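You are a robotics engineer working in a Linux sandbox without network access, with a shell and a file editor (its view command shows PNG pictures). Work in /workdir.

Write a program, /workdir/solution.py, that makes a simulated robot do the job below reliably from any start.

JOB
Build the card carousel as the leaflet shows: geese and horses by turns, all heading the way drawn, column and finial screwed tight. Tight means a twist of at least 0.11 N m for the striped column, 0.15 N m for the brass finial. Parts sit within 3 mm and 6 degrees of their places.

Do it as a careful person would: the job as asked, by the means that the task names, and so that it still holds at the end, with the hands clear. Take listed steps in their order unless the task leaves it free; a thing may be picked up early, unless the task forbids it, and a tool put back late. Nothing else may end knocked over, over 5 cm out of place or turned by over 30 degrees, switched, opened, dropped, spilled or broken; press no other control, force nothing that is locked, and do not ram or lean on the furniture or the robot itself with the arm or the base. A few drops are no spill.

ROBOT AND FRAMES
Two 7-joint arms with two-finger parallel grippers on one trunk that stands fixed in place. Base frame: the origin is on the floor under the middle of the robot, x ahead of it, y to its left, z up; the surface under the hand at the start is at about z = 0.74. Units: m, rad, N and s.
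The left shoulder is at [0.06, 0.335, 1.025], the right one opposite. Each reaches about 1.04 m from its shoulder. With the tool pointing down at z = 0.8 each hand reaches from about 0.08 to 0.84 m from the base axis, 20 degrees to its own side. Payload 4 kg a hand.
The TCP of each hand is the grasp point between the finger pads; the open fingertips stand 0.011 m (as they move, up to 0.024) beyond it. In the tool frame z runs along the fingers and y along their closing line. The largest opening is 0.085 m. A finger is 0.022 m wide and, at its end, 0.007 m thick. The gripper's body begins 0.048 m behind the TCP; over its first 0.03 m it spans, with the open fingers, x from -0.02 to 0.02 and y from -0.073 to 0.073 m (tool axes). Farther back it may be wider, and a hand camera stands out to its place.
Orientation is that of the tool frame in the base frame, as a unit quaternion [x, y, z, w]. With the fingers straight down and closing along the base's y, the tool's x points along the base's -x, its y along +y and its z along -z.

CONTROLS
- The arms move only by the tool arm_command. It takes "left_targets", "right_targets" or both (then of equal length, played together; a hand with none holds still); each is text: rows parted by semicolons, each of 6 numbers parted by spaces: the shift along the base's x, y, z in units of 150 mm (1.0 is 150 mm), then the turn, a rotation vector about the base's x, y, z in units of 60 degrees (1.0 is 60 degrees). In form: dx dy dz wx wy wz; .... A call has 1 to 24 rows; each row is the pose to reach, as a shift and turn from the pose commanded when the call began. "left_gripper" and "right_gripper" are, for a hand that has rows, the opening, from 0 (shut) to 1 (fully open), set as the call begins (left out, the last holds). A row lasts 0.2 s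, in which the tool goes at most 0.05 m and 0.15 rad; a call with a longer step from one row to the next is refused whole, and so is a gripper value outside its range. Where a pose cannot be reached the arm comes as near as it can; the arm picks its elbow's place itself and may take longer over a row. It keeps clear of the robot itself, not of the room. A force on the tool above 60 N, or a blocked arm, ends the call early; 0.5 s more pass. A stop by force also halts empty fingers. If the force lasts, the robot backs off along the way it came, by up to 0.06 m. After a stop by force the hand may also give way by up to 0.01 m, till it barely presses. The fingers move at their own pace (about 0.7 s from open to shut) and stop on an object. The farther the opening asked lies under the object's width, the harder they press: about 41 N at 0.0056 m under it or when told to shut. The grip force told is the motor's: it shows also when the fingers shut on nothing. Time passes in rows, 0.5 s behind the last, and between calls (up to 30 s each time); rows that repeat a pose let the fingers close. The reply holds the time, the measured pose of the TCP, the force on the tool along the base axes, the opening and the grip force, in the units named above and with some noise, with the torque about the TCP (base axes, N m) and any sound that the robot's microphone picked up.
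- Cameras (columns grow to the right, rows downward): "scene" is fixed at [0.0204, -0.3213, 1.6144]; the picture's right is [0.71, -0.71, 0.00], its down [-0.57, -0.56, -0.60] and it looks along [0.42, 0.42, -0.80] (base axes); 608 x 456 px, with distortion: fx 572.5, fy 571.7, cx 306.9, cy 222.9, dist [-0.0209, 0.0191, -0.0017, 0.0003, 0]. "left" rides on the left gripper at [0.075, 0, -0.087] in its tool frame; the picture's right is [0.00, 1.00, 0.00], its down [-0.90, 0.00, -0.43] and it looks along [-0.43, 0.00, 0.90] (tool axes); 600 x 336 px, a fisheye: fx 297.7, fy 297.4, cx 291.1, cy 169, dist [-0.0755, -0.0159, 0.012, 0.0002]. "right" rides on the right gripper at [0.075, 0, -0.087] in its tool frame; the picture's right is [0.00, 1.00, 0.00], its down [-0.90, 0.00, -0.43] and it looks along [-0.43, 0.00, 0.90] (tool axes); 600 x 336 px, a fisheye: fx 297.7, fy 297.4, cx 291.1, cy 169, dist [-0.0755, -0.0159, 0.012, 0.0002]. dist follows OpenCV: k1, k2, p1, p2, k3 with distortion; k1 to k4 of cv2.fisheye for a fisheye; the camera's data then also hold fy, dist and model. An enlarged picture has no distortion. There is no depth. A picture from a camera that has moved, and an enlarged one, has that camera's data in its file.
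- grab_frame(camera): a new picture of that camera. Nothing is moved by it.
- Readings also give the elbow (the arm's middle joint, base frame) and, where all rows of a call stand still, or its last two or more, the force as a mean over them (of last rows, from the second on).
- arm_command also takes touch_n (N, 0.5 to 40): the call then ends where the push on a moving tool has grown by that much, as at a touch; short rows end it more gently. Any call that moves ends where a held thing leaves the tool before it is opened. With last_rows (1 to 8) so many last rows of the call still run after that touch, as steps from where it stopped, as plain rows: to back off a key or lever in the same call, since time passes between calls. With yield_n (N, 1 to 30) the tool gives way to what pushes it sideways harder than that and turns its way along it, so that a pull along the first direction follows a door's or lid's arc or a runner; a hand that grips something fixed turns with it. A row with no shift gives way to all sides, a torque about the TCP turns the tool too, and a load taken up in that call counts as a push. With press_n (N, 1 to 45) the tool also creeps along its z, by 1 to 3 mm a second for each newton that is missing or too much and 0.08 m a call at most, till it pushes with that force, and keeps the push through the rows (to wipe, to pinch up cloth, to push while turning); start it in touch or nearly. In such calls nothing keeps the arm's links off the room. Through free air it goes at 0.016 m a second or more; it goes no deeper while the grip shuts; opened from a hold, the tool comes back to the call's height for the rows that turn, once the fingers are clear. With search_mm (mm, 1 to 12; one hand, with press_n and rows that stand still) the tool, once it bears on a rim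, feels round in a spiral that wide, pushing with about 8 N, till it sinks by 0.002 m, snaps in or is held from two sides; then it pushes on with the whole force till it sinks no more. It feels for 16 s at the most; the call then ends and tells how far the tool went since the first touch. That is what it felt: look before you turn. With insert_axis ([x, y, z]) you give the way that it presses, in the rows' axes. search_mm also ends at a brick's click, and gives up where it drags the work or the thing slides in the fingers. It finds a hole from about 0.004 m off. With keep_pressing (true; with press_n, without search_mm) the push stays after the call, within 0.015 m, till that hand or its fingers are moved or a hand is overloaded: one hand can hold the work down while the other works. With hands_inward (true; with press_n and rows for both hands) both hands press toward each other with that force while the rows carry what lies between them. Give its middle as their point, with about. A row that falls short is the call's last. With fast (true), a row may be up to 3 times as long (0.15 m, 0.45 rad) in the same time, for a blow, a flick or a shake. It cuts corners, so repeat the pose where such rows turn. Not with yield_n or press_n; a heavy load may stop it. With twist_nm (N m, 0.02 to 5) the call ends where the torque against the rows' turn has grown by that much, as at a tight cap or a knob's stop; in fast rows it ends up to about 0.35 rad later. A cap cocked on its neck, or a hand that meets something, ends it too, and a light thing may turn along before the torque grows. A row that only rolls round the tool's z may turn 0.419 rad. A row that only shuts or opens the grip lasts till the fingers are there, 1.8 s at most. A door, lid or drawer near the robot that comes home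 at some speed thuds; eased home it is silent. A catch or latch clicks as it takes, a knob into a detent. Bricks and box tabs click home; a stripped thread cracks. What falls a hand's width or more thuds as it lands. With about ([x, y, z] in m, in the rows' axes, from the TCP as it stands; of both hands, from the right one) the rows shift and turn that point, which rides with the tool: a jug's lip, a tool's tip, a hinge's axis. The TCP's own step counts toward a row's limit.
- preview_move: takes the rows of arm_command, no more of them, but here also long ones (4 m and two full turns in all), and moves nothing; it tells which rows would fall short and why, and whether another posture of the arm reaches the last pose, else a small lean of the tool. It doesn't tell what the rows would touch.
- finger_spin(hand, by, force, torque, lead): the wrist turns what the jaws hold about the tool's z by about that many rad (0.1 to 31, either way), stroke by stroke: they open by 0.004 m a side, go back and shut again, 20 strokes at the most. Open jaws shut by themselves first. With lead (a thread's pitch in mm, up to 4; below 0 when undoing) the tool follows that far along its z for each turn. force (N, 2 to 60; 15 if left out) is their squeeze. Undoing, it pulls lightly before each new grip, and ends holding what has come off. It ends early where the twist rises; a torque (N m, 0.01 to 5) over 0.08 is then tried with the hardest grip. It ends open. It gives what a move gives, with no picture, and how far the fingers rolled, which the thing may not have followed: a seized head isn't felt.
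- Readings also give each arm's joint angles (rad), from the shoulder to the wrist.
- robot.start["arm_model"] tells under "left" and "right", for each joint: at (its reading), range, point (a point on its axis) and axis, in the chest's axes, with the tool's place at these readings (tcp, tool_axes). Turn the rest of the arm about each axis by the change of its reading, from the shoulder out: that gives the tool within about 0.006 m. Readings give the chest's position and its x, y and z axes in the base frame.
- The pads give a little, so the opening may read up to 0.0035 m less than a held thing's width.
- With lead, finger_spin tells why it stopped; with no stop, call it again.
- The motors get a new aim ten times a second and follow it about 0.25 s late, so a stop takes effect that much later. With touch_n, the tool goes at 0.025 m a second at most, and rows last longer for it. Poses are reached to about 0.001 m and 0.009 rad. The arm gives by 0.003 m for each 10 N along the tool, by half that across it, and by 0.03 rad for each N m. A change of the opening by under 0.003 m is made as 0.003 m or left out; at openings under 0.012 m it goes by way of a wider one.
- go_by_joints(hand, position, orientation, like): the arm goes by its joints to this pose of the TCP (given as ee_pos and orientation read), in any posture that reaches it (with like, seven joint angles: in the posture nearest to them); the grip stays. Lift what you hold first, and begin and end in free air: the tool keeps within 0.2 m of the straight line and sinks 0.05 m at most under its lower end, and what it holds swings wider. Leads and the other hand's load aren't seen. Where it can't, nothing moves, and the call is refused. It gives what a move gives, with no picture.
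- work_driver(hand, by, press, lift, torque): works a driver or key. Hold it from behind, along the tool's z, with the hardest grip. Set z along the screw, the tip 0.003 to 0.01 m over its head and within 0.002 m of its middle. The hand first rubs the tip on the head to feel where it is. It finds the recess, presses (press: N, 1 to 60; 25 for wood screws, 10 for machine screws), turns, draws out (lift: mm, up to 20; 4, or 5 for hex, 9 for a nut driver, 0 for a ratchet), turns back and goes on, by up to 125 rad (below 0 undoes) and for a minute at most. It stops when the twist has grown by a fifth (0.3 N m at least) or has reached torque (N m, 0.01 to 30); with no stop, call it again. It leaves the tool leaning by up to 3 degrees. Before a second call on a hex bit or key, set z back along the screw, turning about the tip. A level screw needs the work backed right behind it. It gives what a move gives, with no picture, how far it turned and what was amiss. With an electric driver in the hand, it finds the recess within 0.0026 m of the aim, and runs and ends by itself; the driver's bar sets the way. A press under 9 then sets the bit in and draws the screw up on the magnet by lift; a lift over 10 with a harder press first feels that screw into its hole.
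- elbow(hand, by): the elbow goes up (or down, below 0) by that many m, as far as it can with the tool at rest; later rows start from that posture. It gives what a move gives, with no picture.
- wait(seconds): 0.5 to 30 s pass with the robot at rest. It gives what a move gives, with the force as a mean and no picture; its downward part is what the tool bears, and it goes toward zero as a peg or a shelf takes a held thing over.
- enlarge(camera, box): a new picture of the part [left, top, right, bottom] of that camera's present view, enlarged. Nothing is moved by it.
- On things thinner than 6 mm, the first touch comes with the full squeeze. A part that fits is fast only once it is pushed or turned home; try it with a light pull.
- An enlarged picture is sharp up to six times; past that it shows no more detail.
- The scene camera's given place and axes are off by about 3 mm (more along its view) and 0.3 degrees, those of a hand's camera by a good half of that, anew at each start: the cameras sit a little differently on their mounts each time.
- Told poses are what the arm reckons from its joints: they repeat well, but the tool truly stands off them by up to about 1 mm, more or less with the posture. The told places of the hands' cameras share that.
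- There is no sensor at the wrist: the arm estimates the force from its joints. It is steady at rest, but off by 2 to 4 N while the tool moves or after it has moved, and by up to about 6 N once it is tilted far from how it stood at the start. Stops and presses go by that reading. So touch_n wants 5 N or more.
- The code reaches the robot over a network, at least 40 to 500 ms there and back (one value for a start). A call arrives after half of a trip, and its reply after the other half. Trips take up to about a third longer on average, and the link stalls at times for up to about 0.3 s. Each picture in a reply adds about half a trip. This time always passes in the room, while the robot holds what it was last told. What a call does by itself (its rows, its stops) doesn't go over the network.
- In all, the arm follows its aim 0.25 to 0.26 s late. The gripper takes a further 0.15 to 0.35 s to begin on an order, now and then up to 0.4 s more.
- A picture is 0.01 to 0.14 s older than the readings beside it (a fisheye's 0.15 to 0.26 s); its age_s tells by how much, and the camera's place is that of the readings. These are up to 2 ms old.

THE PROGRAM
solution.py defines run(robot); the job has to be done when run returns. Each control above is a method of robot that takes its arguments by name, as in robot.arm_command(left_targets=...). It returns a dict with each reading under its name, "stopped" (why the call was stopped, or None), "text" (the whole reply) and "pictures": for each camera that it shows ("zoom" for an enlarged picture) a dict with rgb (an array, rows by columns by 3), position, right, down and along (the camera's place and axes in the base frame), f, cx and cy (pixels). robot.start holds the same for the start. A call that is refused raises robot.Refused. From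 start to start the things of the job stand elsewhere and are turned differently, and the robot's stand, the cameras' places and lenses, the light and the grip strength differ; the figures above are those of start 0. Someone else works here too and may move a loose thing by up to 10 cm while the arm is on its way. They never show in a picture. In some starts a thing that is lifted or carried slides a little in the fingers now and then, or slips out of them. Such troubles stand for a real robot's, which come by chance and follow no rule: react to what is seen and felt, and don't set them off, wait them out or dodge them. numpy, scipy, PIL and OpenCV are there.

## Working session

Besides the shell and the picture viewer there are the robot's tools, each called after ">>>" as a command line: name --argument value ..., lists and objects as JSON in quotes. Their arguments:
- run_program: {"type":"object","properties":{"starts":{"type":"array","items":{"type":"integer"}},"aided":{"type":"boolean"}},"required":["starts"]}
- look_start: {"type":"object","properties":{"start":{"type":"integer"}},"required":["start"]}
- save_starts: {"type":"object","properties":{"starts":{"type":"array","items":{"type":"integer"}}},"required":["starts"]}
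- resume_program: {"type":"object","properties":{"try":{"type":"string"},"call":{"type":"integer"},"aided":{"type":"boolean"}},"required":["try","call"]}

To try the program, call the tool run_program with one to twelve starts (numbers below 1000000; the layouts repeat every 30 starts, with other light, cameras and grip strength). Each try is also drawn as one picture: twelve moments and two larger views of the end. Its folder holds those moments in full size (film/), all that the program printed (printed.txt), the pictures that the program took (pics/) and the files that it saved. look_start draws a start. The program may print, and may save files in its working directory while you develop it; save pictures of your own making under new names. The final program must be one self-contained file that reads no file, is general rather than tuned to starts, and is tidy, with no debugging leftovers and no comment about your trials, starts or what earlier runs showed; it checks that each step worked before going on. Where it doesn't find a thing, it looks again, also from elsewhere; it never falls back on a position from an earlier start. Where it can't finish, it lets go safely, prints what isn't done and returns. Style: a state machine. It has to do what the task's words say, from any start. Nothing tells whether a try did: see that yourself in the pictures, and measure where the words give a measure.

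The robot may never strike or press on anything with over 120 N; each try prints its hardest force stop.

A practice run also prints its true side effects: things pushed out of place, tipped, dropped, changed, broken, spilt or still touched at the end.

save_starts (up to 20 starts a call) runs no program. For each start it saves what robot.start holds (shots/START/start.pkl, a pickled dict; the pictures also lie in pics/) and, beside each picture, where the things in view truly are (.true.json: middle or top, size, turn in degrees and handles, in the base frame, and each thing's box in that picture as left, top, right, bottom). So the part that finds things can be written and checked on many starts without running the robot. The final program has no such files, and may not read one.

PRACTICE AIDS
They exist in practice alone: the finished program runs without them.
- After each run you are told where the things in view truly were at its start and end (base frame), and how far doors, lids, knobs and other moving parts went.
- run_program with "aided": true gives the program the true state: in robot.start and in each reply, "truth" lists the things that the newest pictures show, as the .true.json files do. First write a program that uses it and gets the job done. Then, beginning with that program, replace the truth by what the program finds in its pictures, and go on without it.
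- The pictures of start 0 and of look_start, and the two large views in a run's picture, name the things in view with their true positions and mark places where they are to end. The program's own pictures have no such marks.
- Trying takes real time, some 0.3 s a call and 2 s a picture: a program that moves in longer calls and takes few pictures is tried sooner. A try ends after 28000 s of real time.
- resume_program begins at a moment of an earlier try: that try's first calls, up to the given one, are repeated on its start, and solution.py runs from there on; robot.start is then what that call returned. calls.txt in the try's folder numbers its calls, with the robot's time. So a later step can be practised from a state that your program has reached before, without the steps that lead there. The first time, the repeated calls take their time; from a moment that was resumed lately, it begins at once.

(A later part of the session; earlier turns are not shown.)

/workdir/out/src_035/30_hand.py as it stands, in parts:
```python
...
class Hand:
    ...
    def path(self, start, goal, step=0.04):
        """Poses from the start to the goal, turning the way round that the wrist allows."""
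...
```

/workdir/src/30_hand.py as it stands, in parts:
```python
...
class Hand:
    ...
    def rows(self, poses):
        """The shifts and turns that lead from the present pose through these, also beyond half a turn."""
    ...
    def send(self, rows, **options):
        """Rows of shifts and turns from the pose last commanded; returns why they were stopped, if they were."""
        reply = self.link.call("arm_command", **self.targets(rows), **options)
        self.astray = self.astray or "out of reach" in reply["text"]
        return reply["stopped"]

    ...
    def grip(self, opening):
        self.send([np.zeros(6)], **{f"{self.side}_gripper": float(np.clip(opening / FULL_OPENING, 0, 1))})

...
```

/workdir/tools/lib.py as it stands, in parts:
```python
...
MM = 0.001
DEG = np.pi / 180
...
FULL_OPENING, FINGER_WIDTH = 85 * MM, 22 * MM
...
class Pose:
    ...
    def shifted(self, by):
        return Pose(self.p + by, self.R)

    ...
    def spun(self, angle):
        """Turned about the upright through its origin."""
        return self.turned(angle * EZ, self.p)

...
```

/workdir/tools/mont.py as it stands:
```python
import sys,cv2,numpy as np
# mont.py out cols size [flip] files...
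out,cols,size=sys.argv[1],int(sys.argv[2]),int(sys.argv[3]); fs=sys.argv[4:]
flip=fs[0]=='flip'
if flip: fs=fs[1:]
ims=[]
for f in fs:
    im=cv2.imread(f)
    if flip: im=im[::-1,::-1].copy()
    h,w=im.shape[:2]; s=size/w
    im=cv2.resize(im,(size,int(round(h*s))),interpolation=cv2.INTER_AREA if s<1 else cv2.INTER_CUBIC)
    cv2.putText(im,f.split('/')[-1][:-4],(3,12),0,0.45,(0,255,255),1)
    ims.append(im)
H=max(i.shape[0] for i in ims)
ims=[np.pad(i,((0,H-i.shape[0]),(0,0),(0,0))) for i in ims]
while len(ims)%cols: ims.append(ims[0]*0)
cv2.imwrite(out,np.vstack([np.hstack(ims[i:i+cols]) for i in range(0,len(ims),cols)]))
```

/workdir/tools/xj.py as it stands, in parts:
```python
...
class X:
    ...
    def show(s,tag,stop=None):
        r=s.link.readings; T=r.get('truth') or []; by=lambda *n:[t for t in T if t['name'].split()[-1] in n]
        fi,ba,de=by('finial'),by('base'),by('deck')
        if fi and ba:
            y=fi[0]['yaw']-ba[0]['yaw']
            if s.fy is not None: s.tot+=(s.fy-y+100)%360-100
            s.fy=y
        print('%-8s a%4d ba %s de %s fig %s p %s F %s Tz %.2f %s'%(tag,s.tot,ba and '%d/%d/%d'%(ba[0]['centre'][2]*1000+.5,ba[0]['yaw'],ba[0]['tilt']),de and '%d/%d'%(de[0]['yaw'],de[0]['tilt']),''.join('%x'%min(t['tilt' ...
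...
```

>>> resume_program --try "054_start99" --call 855 --aided true

```text
start 99: the program ran to its end; ended at 1608 s after 7 calls; force stops 0; side effects: none; picture: runs/056_start99/film.png
truly, at the start (base frame, m): carousel base middle [0.469, 0.021, 0.78], turned -88.0 degrees; plastic washer middle [0.3, 0.15, 0.759], turned -88.0 degrees; carousel deck middle [0.325, 0.271, 0.762], turned -88.0 degrees; carousel goose middle [0.45, -0.135, 0.801], turned -88.0 degrees; carousel horse middle [0.453, -0.21, 0.801], turned -88.0 degrees; carousel goose middle [0.535, -0.282, 0.801], turned -88.0 degrees; carousel horse middle [0.53, -0.133, 0.801], turned -88.0 degrees; carousel goose middle [0.533, -0.207, 0.801], turned -88.0 degrees; carousel horse middle [0.455, -0.285, 0.801], turned -88.0 degrees; striped canopy middle [0.487, 0.286, 0.773], turned -88.0 degrees; pennant flag middle [0.344, -0.237, 0.777], turned -88.0 degrees; striped column middle [0.597, 0.062, 0.755], turned -30.0 degrees; brass finial middle [0.28, -0.157, 0.762], turned -167.0 degrees; carousel project board middle [0.414, 0.019, 0.751], turned -88.0 degrees; tree layer middle [0.526, -0.565, 0.799], turned -90.0 degrees; scalloped mount middle [0.574, -0.565, 0.799], turned -90.0 degrees
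truly, at the end (base frame, m): carousel base middle [0.47, 0.022, 0.78], turned -101.0 degrees; carousel deck middle [0.47, 0.022, 0.786], turned -68.0 degrees; carousel goose middle [0.422, 0.003, 0.824], turned -69.0 degrees; carousel horse middle [0.463, -0.029, 0.824], turned -9.0 degrees; carousel goose middle [0.511, -0.01, 0.824], turned 53.0 degrees; carousel horse middle [0.518, 0.042, 0.824], turned 112.0 degrees; carousel goose middle [0.478, 0.074, 0.824], turned 172.0 degrees; carousel horse middle [0.429, 0.054, 0.824], turned -129.0 degrees; striped canopy middle [0.469, 0.022, 0.896], turned 109.0 degrees; pennant flag middle [0.344, -0.237, 0.777], turned -88.0 degrees; striped column middle [0.47, 0.022, 0.865], turned -158.0 degrees; brass finial middle [0.47, 0.022, 0.933], turned 77.0 degrees; carousel project board middle [0.414, 0.019, 0.751], turned -88.0 degrees; tree layer middle [0.526, -0.565, 0.799], turned -90.0 degrees; carousel leaflet middle [0.739, 0.03, 0.873], turned -88.0 degrees; battery light bar middle [0.479, -0.565, 0.757], turned -90.0 degrees
```

```bash
cd /workdir && cat runs/056_start99/log.txt
```

```text
start    a   0 ba 780/-101/0 de -68/0 fig 000000 p [0. 0. 0.] F [-0.4 -0.6 -3.1] Tz -0.26 
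shut     a   0 ba 780/-101/0 de -68/0 fig 000000 p [ 0.2 -0.2  0. ] F [ 0.2 -0.8 -2.5] Tz -0.27 
239
right_grasp_force: 0.0
right_joint angles: [-0.796, 0.223, -0.22, 1.599, 0.051, 1.323, 0.744]
right_elbow: [0.12, -0.399, 1.4349]
left joints allow a turn about the tool's z of: [5.585, -2.269]
chest position: [-0.0, 0.0002, 1.0249]
chest axes: [[1.0, 0.0, 0.0], [0.0, 1.0, 0.0], [0.0, 0.0, 1.0]]
open     a   0 ba 780/-101/0 de -68/0 fig 000000 p [ 0.2 -0.2 -0.1] F [ 0.  -0.7 -2.6] Tz -0.27 
shut     a   0 ba 780/-101/0 de -68/0 fig 000000 p [ 0.3 -0.2  0. ] F [ 0.1 -0.8 -2.5] Tz -0.28 
open     a   0 ba 780/-101/0 de -68/0 fig 000000 p [ 0.3 -0.2  0. ] F [ 0.  -0.7 -2.6] Tz -0.25 
shut     a   0 ba 780/-101/0 de -68/0 fig 000000 p [ 0.3 -0.2  0. ] F [ 0.  -0.8 -2.5] Tz -0.28 
open     a   0 ba 780/-101/0 de -68/0 fig 000000 p [ 0.3 -0.2  0. ] F [-0.1 -0.3 -2.5] Tz -0.26 
```

```bash
cd /workdir && cat > solution.py <<'EOF'
import sys; sys.path.insert(0,'/workdir/tools')
from xj import *
def run(robot):
    x=X(robot); h=x.h; x.show('start')
    for k in range(2):
        h.grip(0); x.show('shut'); print(x.link.readings['t'],file=x.f); h.grip(x.grip.opening); x.show('open')
EOF
```

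```text
(no output)
```

>>> resume_program --try "054_start99" --call 855 --aided true

```text
start 99: the program ran to its end; ended at 1601 s after 4 calls; force stops 0; side effects: none; picture: runs/057_start99/film.png
truly, at the start (base frame, m): carousel base middle [0.469, 0.021, 0.78], turned -88.0 degrees; plastic washer middle [0.3, 0.15, 0.759], turned -88.0 degrees; carousel deck middle [0.325, 0.271, 0.762], turned -88.0 degrees; carousel goose middle [0.45, -0.135, 0.801], turned -88.0 degrees; carousel horse middle [0.453, -0.21, 0.801], turned -88.0 degrees; carousel goose middle [0.535, -0.282, 0.801], turned -88.0 degrees; carousel horse middle [0.53, -0.133, 0.801], turned -88.0 degrees; carousel goose middle [0.533, -0.207, 0.801], turned -88.0 degrees; carousel horse middle [0.455, -0.285, 0.801], turned -88.0 degrees; striped canopy middle [0.487, 0.286, 0.773], turned -88.0 degrees; pennant flag middle [0.344, -0.237, 0.777], turned -88.0 degrees; striped column middle [0.597, 0.062, 0.755], turned -30.0 degrees; brass finial middle [0.28, -0.157, 0.762], turned -167.0 degrees; carousel project board middle [0.414, 0.019, 0.751], turned -88.0 degrees; tree layer middle [0.526, -0.565, 0.799], turned -90.0 degrees; scalloped mount middle [0.574, -0.565, 0.799], turned -90.0 degrees
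truly, at the end (base frame, m): carousel base middle [0.47, 0.021, 0.78], turned -102.0 degrees; carousel deck middle [0.47, 0.02, 0.786], turned -64.0 degrees; carousel goose middle [0.426, 0.0, 0.825], turned -64.0 degrees; carousel horse middle [0.477, -0.031, 0.82], turned 1.0 degrees; carousel goose middle [0.511, -0.006, 0.825], turned 56.0 degrees; carousel horse middle [0.517, 0.044, 0.824], turned 117.0 degrees; carousel goose middle [0.474, 0.076, 0.823], turned 176.0 degrees; carousel horse middle [0.424, 0.052, 0.824], turned -124.0 degrees; striped canopy middle [0.469, 0.021, 0.896], turned 110.0 degrees; pennant flag middle [0.344, -0.237, 0.777], turned -88.0 degrees; striped column middle [0.47, 0.021, 0.865], turned -157.0 degrees; brass finial middle [0.47, 0.021, 0.933], turned 78.0 degrees; carousel project board middle [0.414, 0.019, 0.751], turned -88.0 degrees; tree layer middle [0.526, -0.565, 0.799], turned -90.0 degrees; carousel leaflet middle [0.739, 0.03, 0.873], turned -88.0 degrees; battery light bar middle [0.479, -0.565, 0.757], turned -90.0 degrees
```

```bash
cd /workdir && cat runs/057_start99/log.txt
```

```text
start    a   0 ba 780/-101/0 de -68/0 fig 000000 p [0. 0. 0.] F [-0.4 -0.6 -3.1] Tz -0.26 
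shut     a  -2 ba 781/-102/0 de -65/1 fig 518284 p [ 0.  -0.8 -0.3] F [ 0.5 -3.1 -1.9] Tz -0.22 
1596.2
open     a  -2 ba 780/-102/0 de -64/1 fig 525155 p [ 0.1 -0.5 -0.3] F [-0.2 -1.3 -2.3] Tz -0.23 
shut     a  -2 ba 781/-102/0 de -64/1 fig 545155 p [ 0.4 -0.8 -0.2] F [ 1.5 -2.  -2.4] Tz -0.24 
1599.5
open     a  -2 ba 780/-102/0 de -64/1 fig 585155 p [ 0.3 -0.7 -0.3] F [ 0.4 -1.4 -2.3] Tz -0.24 
```

```bash
cd /workdir && cat > solution.py <<'EOF'
import sys; sys.path.insert(0,'/workdir/tools')
from xj import *
def run(robot):
    x=X(robot); h=x.h; x.show('start')
    for k in range(8):
        h.send([np.zeros(6)]*4); x.show('hold %.1f'%x.link.readings['t'])
EOF
```

```text
(no output)
```

>>> resume_program --try "054_start99" --call 852 --aided true

```text
start 99: the program ran to its end; ended at 1604 s after 8 calls; force stops 0; side effects: cr finial is still touched; picture: runs/058_start99/film.png
truly, at the start (base frame, m): carousel base middle [0.469, 0.021, 0.78], turned -88.0 degrees; plastic washer middle [0.3, 0.15, 0.759], turned -88.0 degrees; carousel deck middle [0.325, 0.271, 0.762], turned -88.0 degrees; carousel goose middle [0.45, -0.135, 0.801], turned -88.0 degrees; carousel horse middle [0.453, -0.21, 0.801], turned -88.0 degrees; carousel goose middle [0.535, -0.282, 0.801], turned -88.0 degrees; carousel horse middle [0.53, -0.133, 0.801], turned -88.0 degrees; carousel goose middle [0.533, -0.207, 0.801], turned -88.0 degrees; carousel horse middle [0.455, -0.285, 0.801], turned -88.0 degrees; striped canopy middle [0.487, 0.286, 0.773], turned -88.0 degrees; pennant flag middle [0.344, -0.237, 0.777], turned -88.0 degrees; striped column middle [0.597, 0.062, 0.755], turned -30.0 degrees; brass finial middle [0.28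, -0.157, 0.762], turned -167.0 degrees; carousel project board middle [0.414, 0.019, 0.751], turned -88.0 degrees; tree layer middle [0.526, -0.565, 0.799], turned -90.0 degrees; scalloped mount middle [0.574, -0.565, 0.799], turned -90.0 degrees
truly, at the end (base frame, m): carousel base middle [0.47, 0.022, 0.78], turned -101.0 degrees; carousel deck middle [0.47, 0.022, 0.786], turned -68.0 degrees; carousel goose middle [0.422, 0.003, 0.824], turned -69.0 degrees; carousel horse middle [0.463, -0.029, 0.824], turned -9.0 degrees; carousel goose middle [0.511, -0.01, 0.824], turned 53.0 degrees; carousel horse middle [0.519, 0.042, 0.824], turned 111.0 degrees; carousel goose middle [0.478, 0.073, 0.824], turned 172.0 degrees; carousel horse middle [0.429, 0.054, 0.824], turned -129.0 degrees; striped canopy middle [0.469, 0.022, 0.896], turned 109.0 degrees; pennant flag middle [0.344, -0.237, 0.777], turned -88.0 degrees; striped column middle [0.47, 0.022, 0.865], turned -158.0 degrees; brass finial middle [0.47, 0.022, 0.933], turned 77.0 degrees; carousel project board middle [0.414, 0.019, 0.751], turned -88.0 degrees; tree layer middle [0.526, -0.565, 0.799], turned -90.0 degrees; carousel leaflet middle [0.739, 0.03, 0.873], turned -88.0 degrees; battery light bar middle [0.479, -0.565, 0.757], turned -90.0 degrees
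```

```bash
cd /workdir && cat runs/058_start99/log.txt; cat > solution.py <<'EOF'
import sys; sys.path.insert(0,'/workdir/tools')
from xj import *
def run(robot):
    x=X(robot); h=x.h; x.show('start')
    h.send([np.array([0,0,0,0,0,5*DEG])],left_gripper=0.0); x.show('shut %.1f'%x.link.readings['t']); h.grip(x.grip.opening); x.show('open')
EOF
```

```text
start    a   0 ba 780/-101/0 de -68/0 fig 000000 p [0. 0. 0.] F [ 0.7 -0.1  4.4] Tz -0.18 
hold 1591.2 a   0 ba 780/-101/0 de -68/0 fig 000000 p [0.1 0.  0. ] F [ 0.6 -0.2  4.3] Tz -0.17 
hold 1592.9 a   0 ba 780/-101/0 de -68/0 fig 000000 p [0.1 0.  0. ] F [ 0.6 -0.1  4.4] Tz -0.18 
hold 1594.7 a   0 ba 780/-101/0 de -68/0 fig 000000 p [0.1 0.  0. ] F [ 0.6 -0.2  4.3] Tz -0.17 
hold 1596.5 a   0 ba 780/-101/0 de -68/0 fig 000000 p [0.1 0.  0. ] F [ 0.7 -0.2  4.3] Tz -0.18 
hold 1598.3 a   0 ba 780/-101/0 de -68/0 fig 000000 p [0.1 0.  0. ] F [ 0.8 -0.2  4.1] Tz -0.20 
hold 1600.1 a   0 ba 780/-101/0 de -68/0 fig 000000 p [0.2 0.  0. ] F [ 0.7 -0.1  4.4] Tz -0.19 
hold 1601.9 a   0 ba 780/-101/0 de -68/0 fig 000000 p [ 0.2 -0.1  0. ] F [ 0.8 -0.2  4.2] Tz -0.19 
hold 1603.7 a   0 ba 780/-101/0 de -68/0 fig 000000 p [ 0.2 -0.1  0. ] F [ 0.8 -0.2  4.2] Tz -0.20 
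```

>>> resume_program --try "054_start99" --call 855 --aided true

```text
start 99: the program ran to its end; ended at 1598 s after 2 calls; force stops 0; side effects: none; picture: runs/059_start99/film.png
truly, at the start (base frame, m): carousel base middle [0.469, 0.021, 0.78], turned -88.0 degrees; plastic washer middle [0.3, 0.15, 0.759], turned -88.0 degrees; carousel deck middle [0.325, 0.271, 0.762], turned -88.0 degrees; carousel goose middle [0.45, -0.135, 0.801], turned -88.0 degrees; carousel horse middle [0.453, -0.21, 0.801], turned -88.0 degrees; carousel goose middle [0.535, -0.282, 0.801], turned -88.0 degrees; carousel horse middle [0.53, -0.133, 0.801], turned -88.0 degrees; carousel goose middle [0.533, -0.207, 0.801], turned -88.0 degrees; carousel horse middle [0.455, -0.285, 0.801], turned -88.0 degrees; striped canopy middle [0.487, 0.286, 0.773], turned -88.0 degrees; pennant flag middle [0.344, -0.237, 0.777], turned -88.0 degrees; striped column middle [0.597, 0.062, 0.755], turned -30.0 degrees; brass finial middle [0.28, -0.157, 0.762], turned -167.0 degrees; carousel project board middle [0.414, 0.019, 0.751], turned -88.0 degrees; tree layer middle [0.526, -0.565, 0.799], turned -90.0 degrees; scalloped mount middle [0.574, -0.565, 0.799], turned -90.0 degrees
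truly, at the end (base frame, m): carousel base middle [0.47, 0.022, 0.78], turned -101.0 degrees; carousel deck middle [0.47, 0.022, 0.786], turned -68.0 degrees; carousel goose middle [0.422, 0.003, 0.824], turned -69.0 degrees; carousel horse middle [0.463, -0.029, 0.824], turned -9.0 degrees; carousel goose middle [0.511, -0.01, 0.824], turned 53.0 degrees; carousel horse middle [0.518, 0.042, 0.824], turned 112.0 degrees; carousel goose middle [0.478, 0.074, 0.824], turned 172.0 degrees; carousel horse middle [0.429, 0.054, 0.824], turned -129.0 degrees; striped canopy middle [0.469, 0.022, 0.896], turned 109.0 degrees; pennant flag middle [0.344, -0.237, 0.777], turned -88.0 degrees; striped column middle [0.47, 0.022, 0.865], turned -158.0 degrees; brass finial middle [0.47, 0.022, 0.933], turned 77.0 degrees; carousel project board middle [0.414, 0.019, 0.751], turned -88.0 degrees; tree layer middle [0.526, -0.565, 0.799], turned -90.0 degrees; carousel leaflet middle [0.739, 0.03, 0.873], turned -88.0 degrees; battery light bar middle [0.479, -0.565, 0.757], turned -90.0 degrees
```

```bash
cd /workdir && cat runs/059_start99/log.txt
```

```text
start    a   0 ba 780/-101/0 de -68/0 fig 000000 p [0. 0. 0.] F [-0.4 -0.6 -3.1] Tz -0.26 
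shut 1596.3 a   0 ba 780/-101/0 de -68/0 fig 000000 p [ 0.3 -0.2  0.3] F [ 1.6 -0.7 -1.4] Tz -0.22 
open     a   0 ba 780/-101/0 de -68/0 fig 000000 p [ 0.3 -0.2  0.3] F [ 1.4 -0.6 -1.5] Tz -0.21 
```

```bash
cd /workdir && cat > solution.py <<'EOF'
import sys; sys.path.insert(0,'/workdir/tools')
from xj import *
def run(robot):
    x=X(robot); h=x.h; x.show('start'); rnd=np.random.default_rng(1)
    for k in range(140):
        yaw=rnd.uniform(-1,1)*(1.5 if k<50 else 16); d=rnd.uniform(-.5,.5,2)*(k>=25)
        goal=x.start.spun(yaw*DEG).shifted(np.append(d,0)*MM)
        h.send(h.rows([goal]),left_gripper=x.grip.opening/FULL_OPENING); h.grip(0); x.show('%.1f w%.1f'%(yaw,h.width*1000)); h.grip(x.grip.opening)
EOF
```

```text
(no output)
```

>>> resume_program --try "054_start99" --call 855 --aided true

```text
start 99: the program crashed; ended at 2003 s after 271 calls; force stops 0; side effects: none; picture: runs/060_start99/film.png
truly, at the start (base frame, m): carousel base middle [0.469, 0.021, 0.78], turned -88.0 degrees; plastic washer middle [0.3, 0.15, 0.759], turned -88.0 degrees; carousel deck middle [0.325, 0.271, 0.762], turned -88.0 degrees; carousel goose middle [0.45, -0.135, 0.801], turned -88.0 degrees; carousel horse middle [0.453, -0.21, 0.801], turned -88.0 degrees; carousel goose middle [0.535, -0.282, 0.801], turned -88.0 degrees; carousel horse middle [0.53, -0.133, 0.801], turned -88.0 degrees; carousel goose middle [0.533, -0.207, 0.801], turned -88.0 degrees; carousel horse middle [0.455, -0.285, 0.801], turned -88.0 degrees; striped canopy middle [0.487, 0.286, 0.773], turned -88.0 degrees; pennant flag middle [0.344, -0.237, 0.777], turned -88.0 degrees; striped column middle [0.597, 0.062, 0.755], turned -30.0 degrees; brass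 finial middle [0.28, -0.157, 0.762], turned -167.0 degrees; carousel project board middle [0.414, 0.019, 0.751], turned -88.0 degrees; tree layer middle [0.526, -0.565, 0.799], turned -90.0 degrees; scalloped mount middle [0.574, -0.565, 0.799], turned -90.0 degrees
truly, at the end (base frame, m): carousel base middle [0.469, 0.022, 0.78], turned -101.0 degrees; carousel deck middle [0.469, 0.023, 0.786], turned -68.0 degrees; carousel goose middle [0.421, 0.003, 0.824], turned -68.0 degrees; carousel horse middle [0.462, -0.029, 0.824], turned -8.0 degrees; carousel goose middle [0.51, -0.009, 0.824], turned 53.0 degrees; carousel horse middle [0.517, 0.043, 0.824], turned 112.0 degrees; carousel goose middle [0.476, 0.074, 0.824], turned 173.0 degrees; carousel horse middle [0.428, 0.054, 0.824], turned -128.0 degrees; striped canopy middle [0.469, 0.022, 0.896], turned 110.0 degrees; pennant flag middle [0.344, -0.237, 0.777], turned -88.0 degrees; striped column middle [0.469, 0.022, 0.865], turned -158.0 degrees; brass finial middle [0.469, 0.022, 0.933], turned 78.0 degrees; carousel project board middle [0.414, 0.019, 0.751], turned -88.0 degrees; tree layer middle [0.526, -0.565, 0.799], turned -90.0 degrees; carousel leaflet middle [0.739, 0.03, 0.873], turned -88.0 degrees; battery light bar middle [0.479, -0.565, 0.757], turned -90.0 degrees
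Traceback (most recent call last):
  File "solution.py", line 8, in run
    h.send(h.rows([goal]),left_gripper=x.grip.opening/FULL_OPENING); h.grip(0); x.show('%.1f w%.1f'%(yaw,h.width*1000)); h.grip(x.grip.opening)
    ~~~~~~^^^^^^^^^^^^^^^^^^^^^^^^^^^^^^^^^^^^^^^^^^^^^^^^^^^^^^^^^
  File "/workdir/tools/lib.py", line 1111, in send
    reply = self.link.call("arm_command", **self.targets(rows), **options)
  File "/workdir/tools/lib.py", line 1022, in call
    raise Trouble(f"{control} was refused: {refusal}") from None
lib.Trouble: arm_command was refused: row 1 steps farther than a row can; nothing moved
```

```bash
cd /workdir && awk '{s=$0; sub(/^.* ba /,"",s); sub(/ p \[.*/,"",s); sub(/^78[01]/,"",s); if(s!=l) print NR,$0; l=s}' runs/060_start99/log.txt | cut -c1-120 | head -50
```

```text
1 start    a   0 ba 780/-101/0 de -68/0 fig 000000 p [0. 0. 0.] F [-0.4 -0.6 -3.1] Tz -0.26 
```

View /workdir/runs/051_start95/film.png

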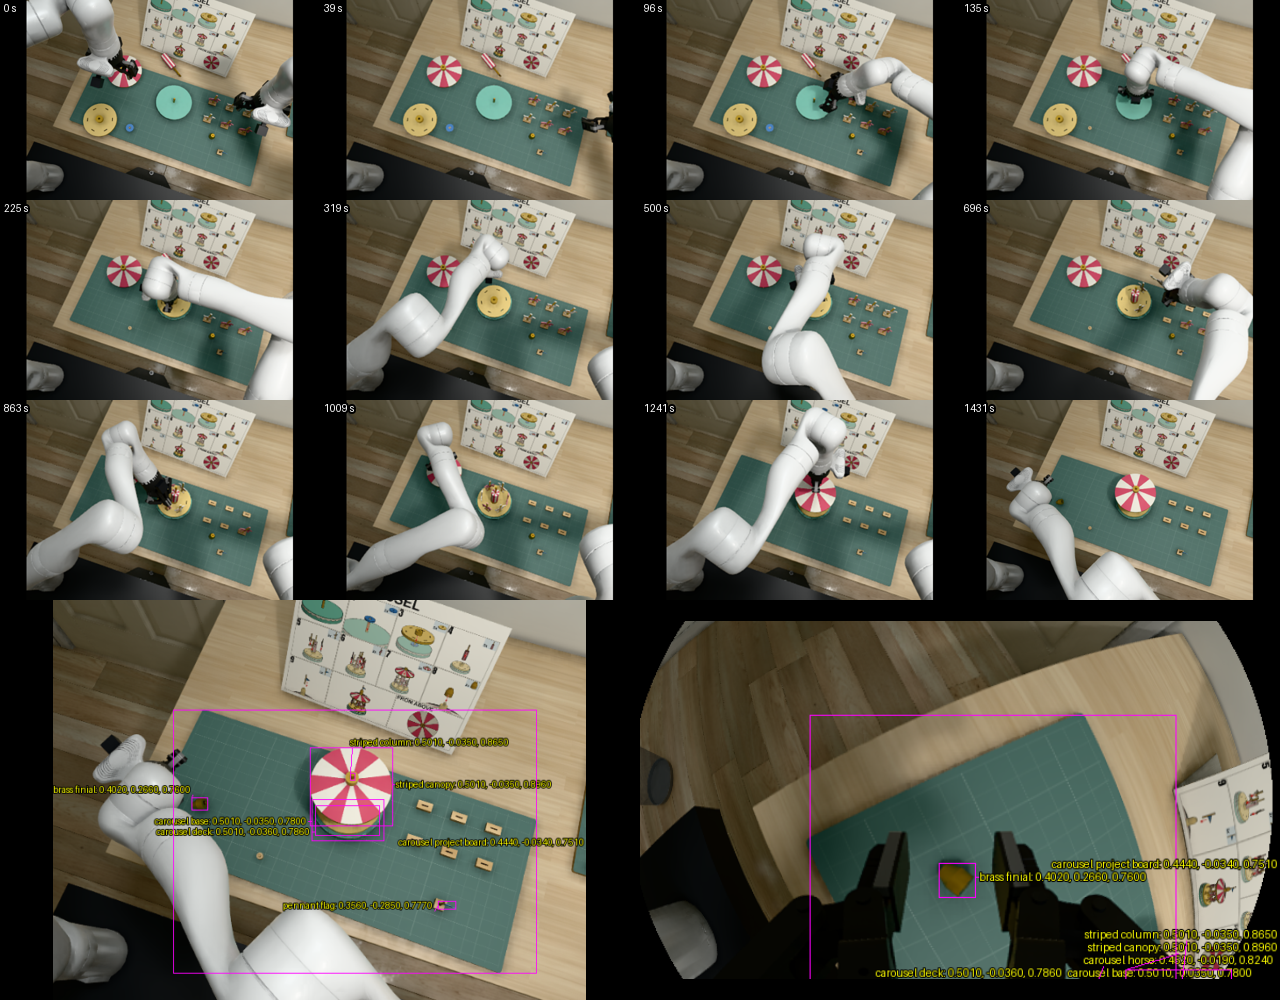

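```bash
cd /workdir
awk '{c=$4; if(c==l) n++; else {if(l) printf "%s:%s:%s*%d ",f,t,substr(l,1,3),n; n=1; f=$1; t=$2}; l=c} END{printf "%s:%s:%s*%d\n",f,t,l,n}' runs/051_start95/calls.txt | tr ' ' '\n' | tail -75 | tr '\n' ' '; ls runs/051_start95/pics | grep png | sort -n | tail -50 | tr '\n' ' '
```

```text
981:1278.8:arm*1 982:1278.9:gra*1 983:1279.0:pre*2 985:1280.9:arm*1 986:1281.0:gra*1 987:1281.2:pre*2 989:1283.6:arm*1 990:1283.7:gra*1 991:1283.9:pre*2 993:1287.2:arm*1 994:1287.3:gra*1 995:1287.4:pre*2 997:1289.3:arm*1 998:1289.4:gra*1 999:1289.5:pre*2 1001:1291.4:arm*1 1002:1291.4:gra*1 1003:1291.6:pre*2 1005:1293.2:arm*1 1006:1293.3:gra*1 1007:1294.9:pre*1 1008:1299.6:arm*1 1009:1299.7:pre*3 1012:1302.7:arm*1 1013:1302.8:pre*2 1015:1306.2:arm*2 1017:1308.1:gra*1 1018:1308.2:pre*2 1020:1310.1:arm*1 1021:1310.2:gra*1 1022:1310.3:pre*2 1024:1312.2:arm*1 1025:1312.3:gra*1 1026:1312.4:pre*2 1028:1314.5:arm*1 1029:1314.6:gra*1 1030:1314.7:pre*1 1031:1317.2:arm*1 1032:1317.3:pre*2 1034:1320.3:arm*1 1035:1320.3:gra*1 1036:1320.5:pre*2 1038:1323.7:arm*1 1039:1323.8:gra*1 1040:1323.9:pre*2 1042:1325.8:arm*1 1043:1325.8:gra*1 1044:1326.0:pre*2 1046:1328.7:arm*1 1047:1328.8:gra*1 1048:1333.4:pre*1 1049:1335.2:arm*1 1050:1335.3:pre*2 1052:1338.4:arm*2 1054:1339.5:enl*1 1055:1339.6:pre*2 1057:1343.7:arm*1 1058:1343.8:enl*1 1059:1352.6:pre*1 1060:1355.2:arm*1 1061:1355.3:pre*2 1063:1357.0:arm*1 1064:1357.5:pre*1 1065:1363.0:arm*2 1067:1364.4:enl*1 1068:1365.7:arm*4 1072:1371.8:pre*14 1086:1375.8:arm*2 1088:1378.9:go_*1 1089:1381.5:arm*1 1090:1381.7:pre*40 1130:1387.8:arm*1 1131:1388.0:pre*240 1371:1420.1:arm*4 1375:1426.9:preview_move*40 934_zoom.png 939_zoom.png 947_zoom.png 957_zoom.png 958_zoom.png 961_zoom.png 962_left.png 964_left.png 966_left.png 974_zoom.png 975_zoom.png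 978_zoom.png 979_left.png 981_left.png 983_left.png 985_left.png 987_left.png 989_left.png 991_left.png 999_zoom.png 1000_zoom.png 1004_zoom.png 1005_left.png 1007_left.png 1009_left.png 1017_zoom.png 1018_zoom.png 1021_zoom.png 1022_left.png 1024_left.png 1026_left.png 1037_right.png 1041_right.png 1045_right.png 1049_right.png 1053_right.png 1057_right.png 1061_right.png 1065_right.png 1077_left.png 1081_left.png 1085_left.png 1089_left.png 1095_right.png 1099_right.png 1103_right.png 1107_right.png 1114_zoom.png 1118_zoom.png 1127_zoom.png 
```

```bash
cd /workdir && P=runs/051_start95/pics; python tools/mont.py out/m.jpg 6 266 $(ls $P | grep zoom.png | sort -n | tail -24 | sed "s#^#$P/#"); awk '$1>=790 && $1<985' runs/051_start95/calls.txt | grep -v preview | awk '{printf "%s:%s ", $1,substr($4,1,1)}' | fold -w 220
```

```text
792:a 794:a 795:e 796:a 797:a 798:a 799:a 803:a 804:a 805:a 807:a 810:a 811:a 812:g 815:a 816:g 819:a 820:g 823:a 824:g 826:a 829:a 830:a 831:g 834:a 835:g 838:a 839:g 842:a 843:g 846:a 847:e 850:a 851:e 854:a 856:a 857:
e 858:a 859:a 860:a 861:a 864:a 865:e 866:g 867:a 868:g 869:a 870:g 871:a 872:a 873:a 876:a 877:e 880:a 881:e 883:a 886:a 888:a 889:e 890:a 891:a 892:a 893:a 897:a 898:a 899:e 900:e 902:a 903:e 904:g 905:a 906:g 907:a 90
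8:g 909:a 910:a 911:a 915:a 916:e 917:e 919:a 920:e 921:g 922:a 923:g 924:a 925:g 926:a 927:g 928:a 929:g 930:a 931:g 932:a 933:g 934:a 935:a 936:a 940:a 941:e 942:e 944:a 945:e 946:g 947:a 948:g 949:a 950:g 951:a 952:a 
953:a 957:a 958:e 959:e 961:a 962:e 963:g 964:a 965:g 966:a 967:g 968:a 969:a 970:a 971:a 973:a 976:a 977:a 978:g 981:a 982:g 
```

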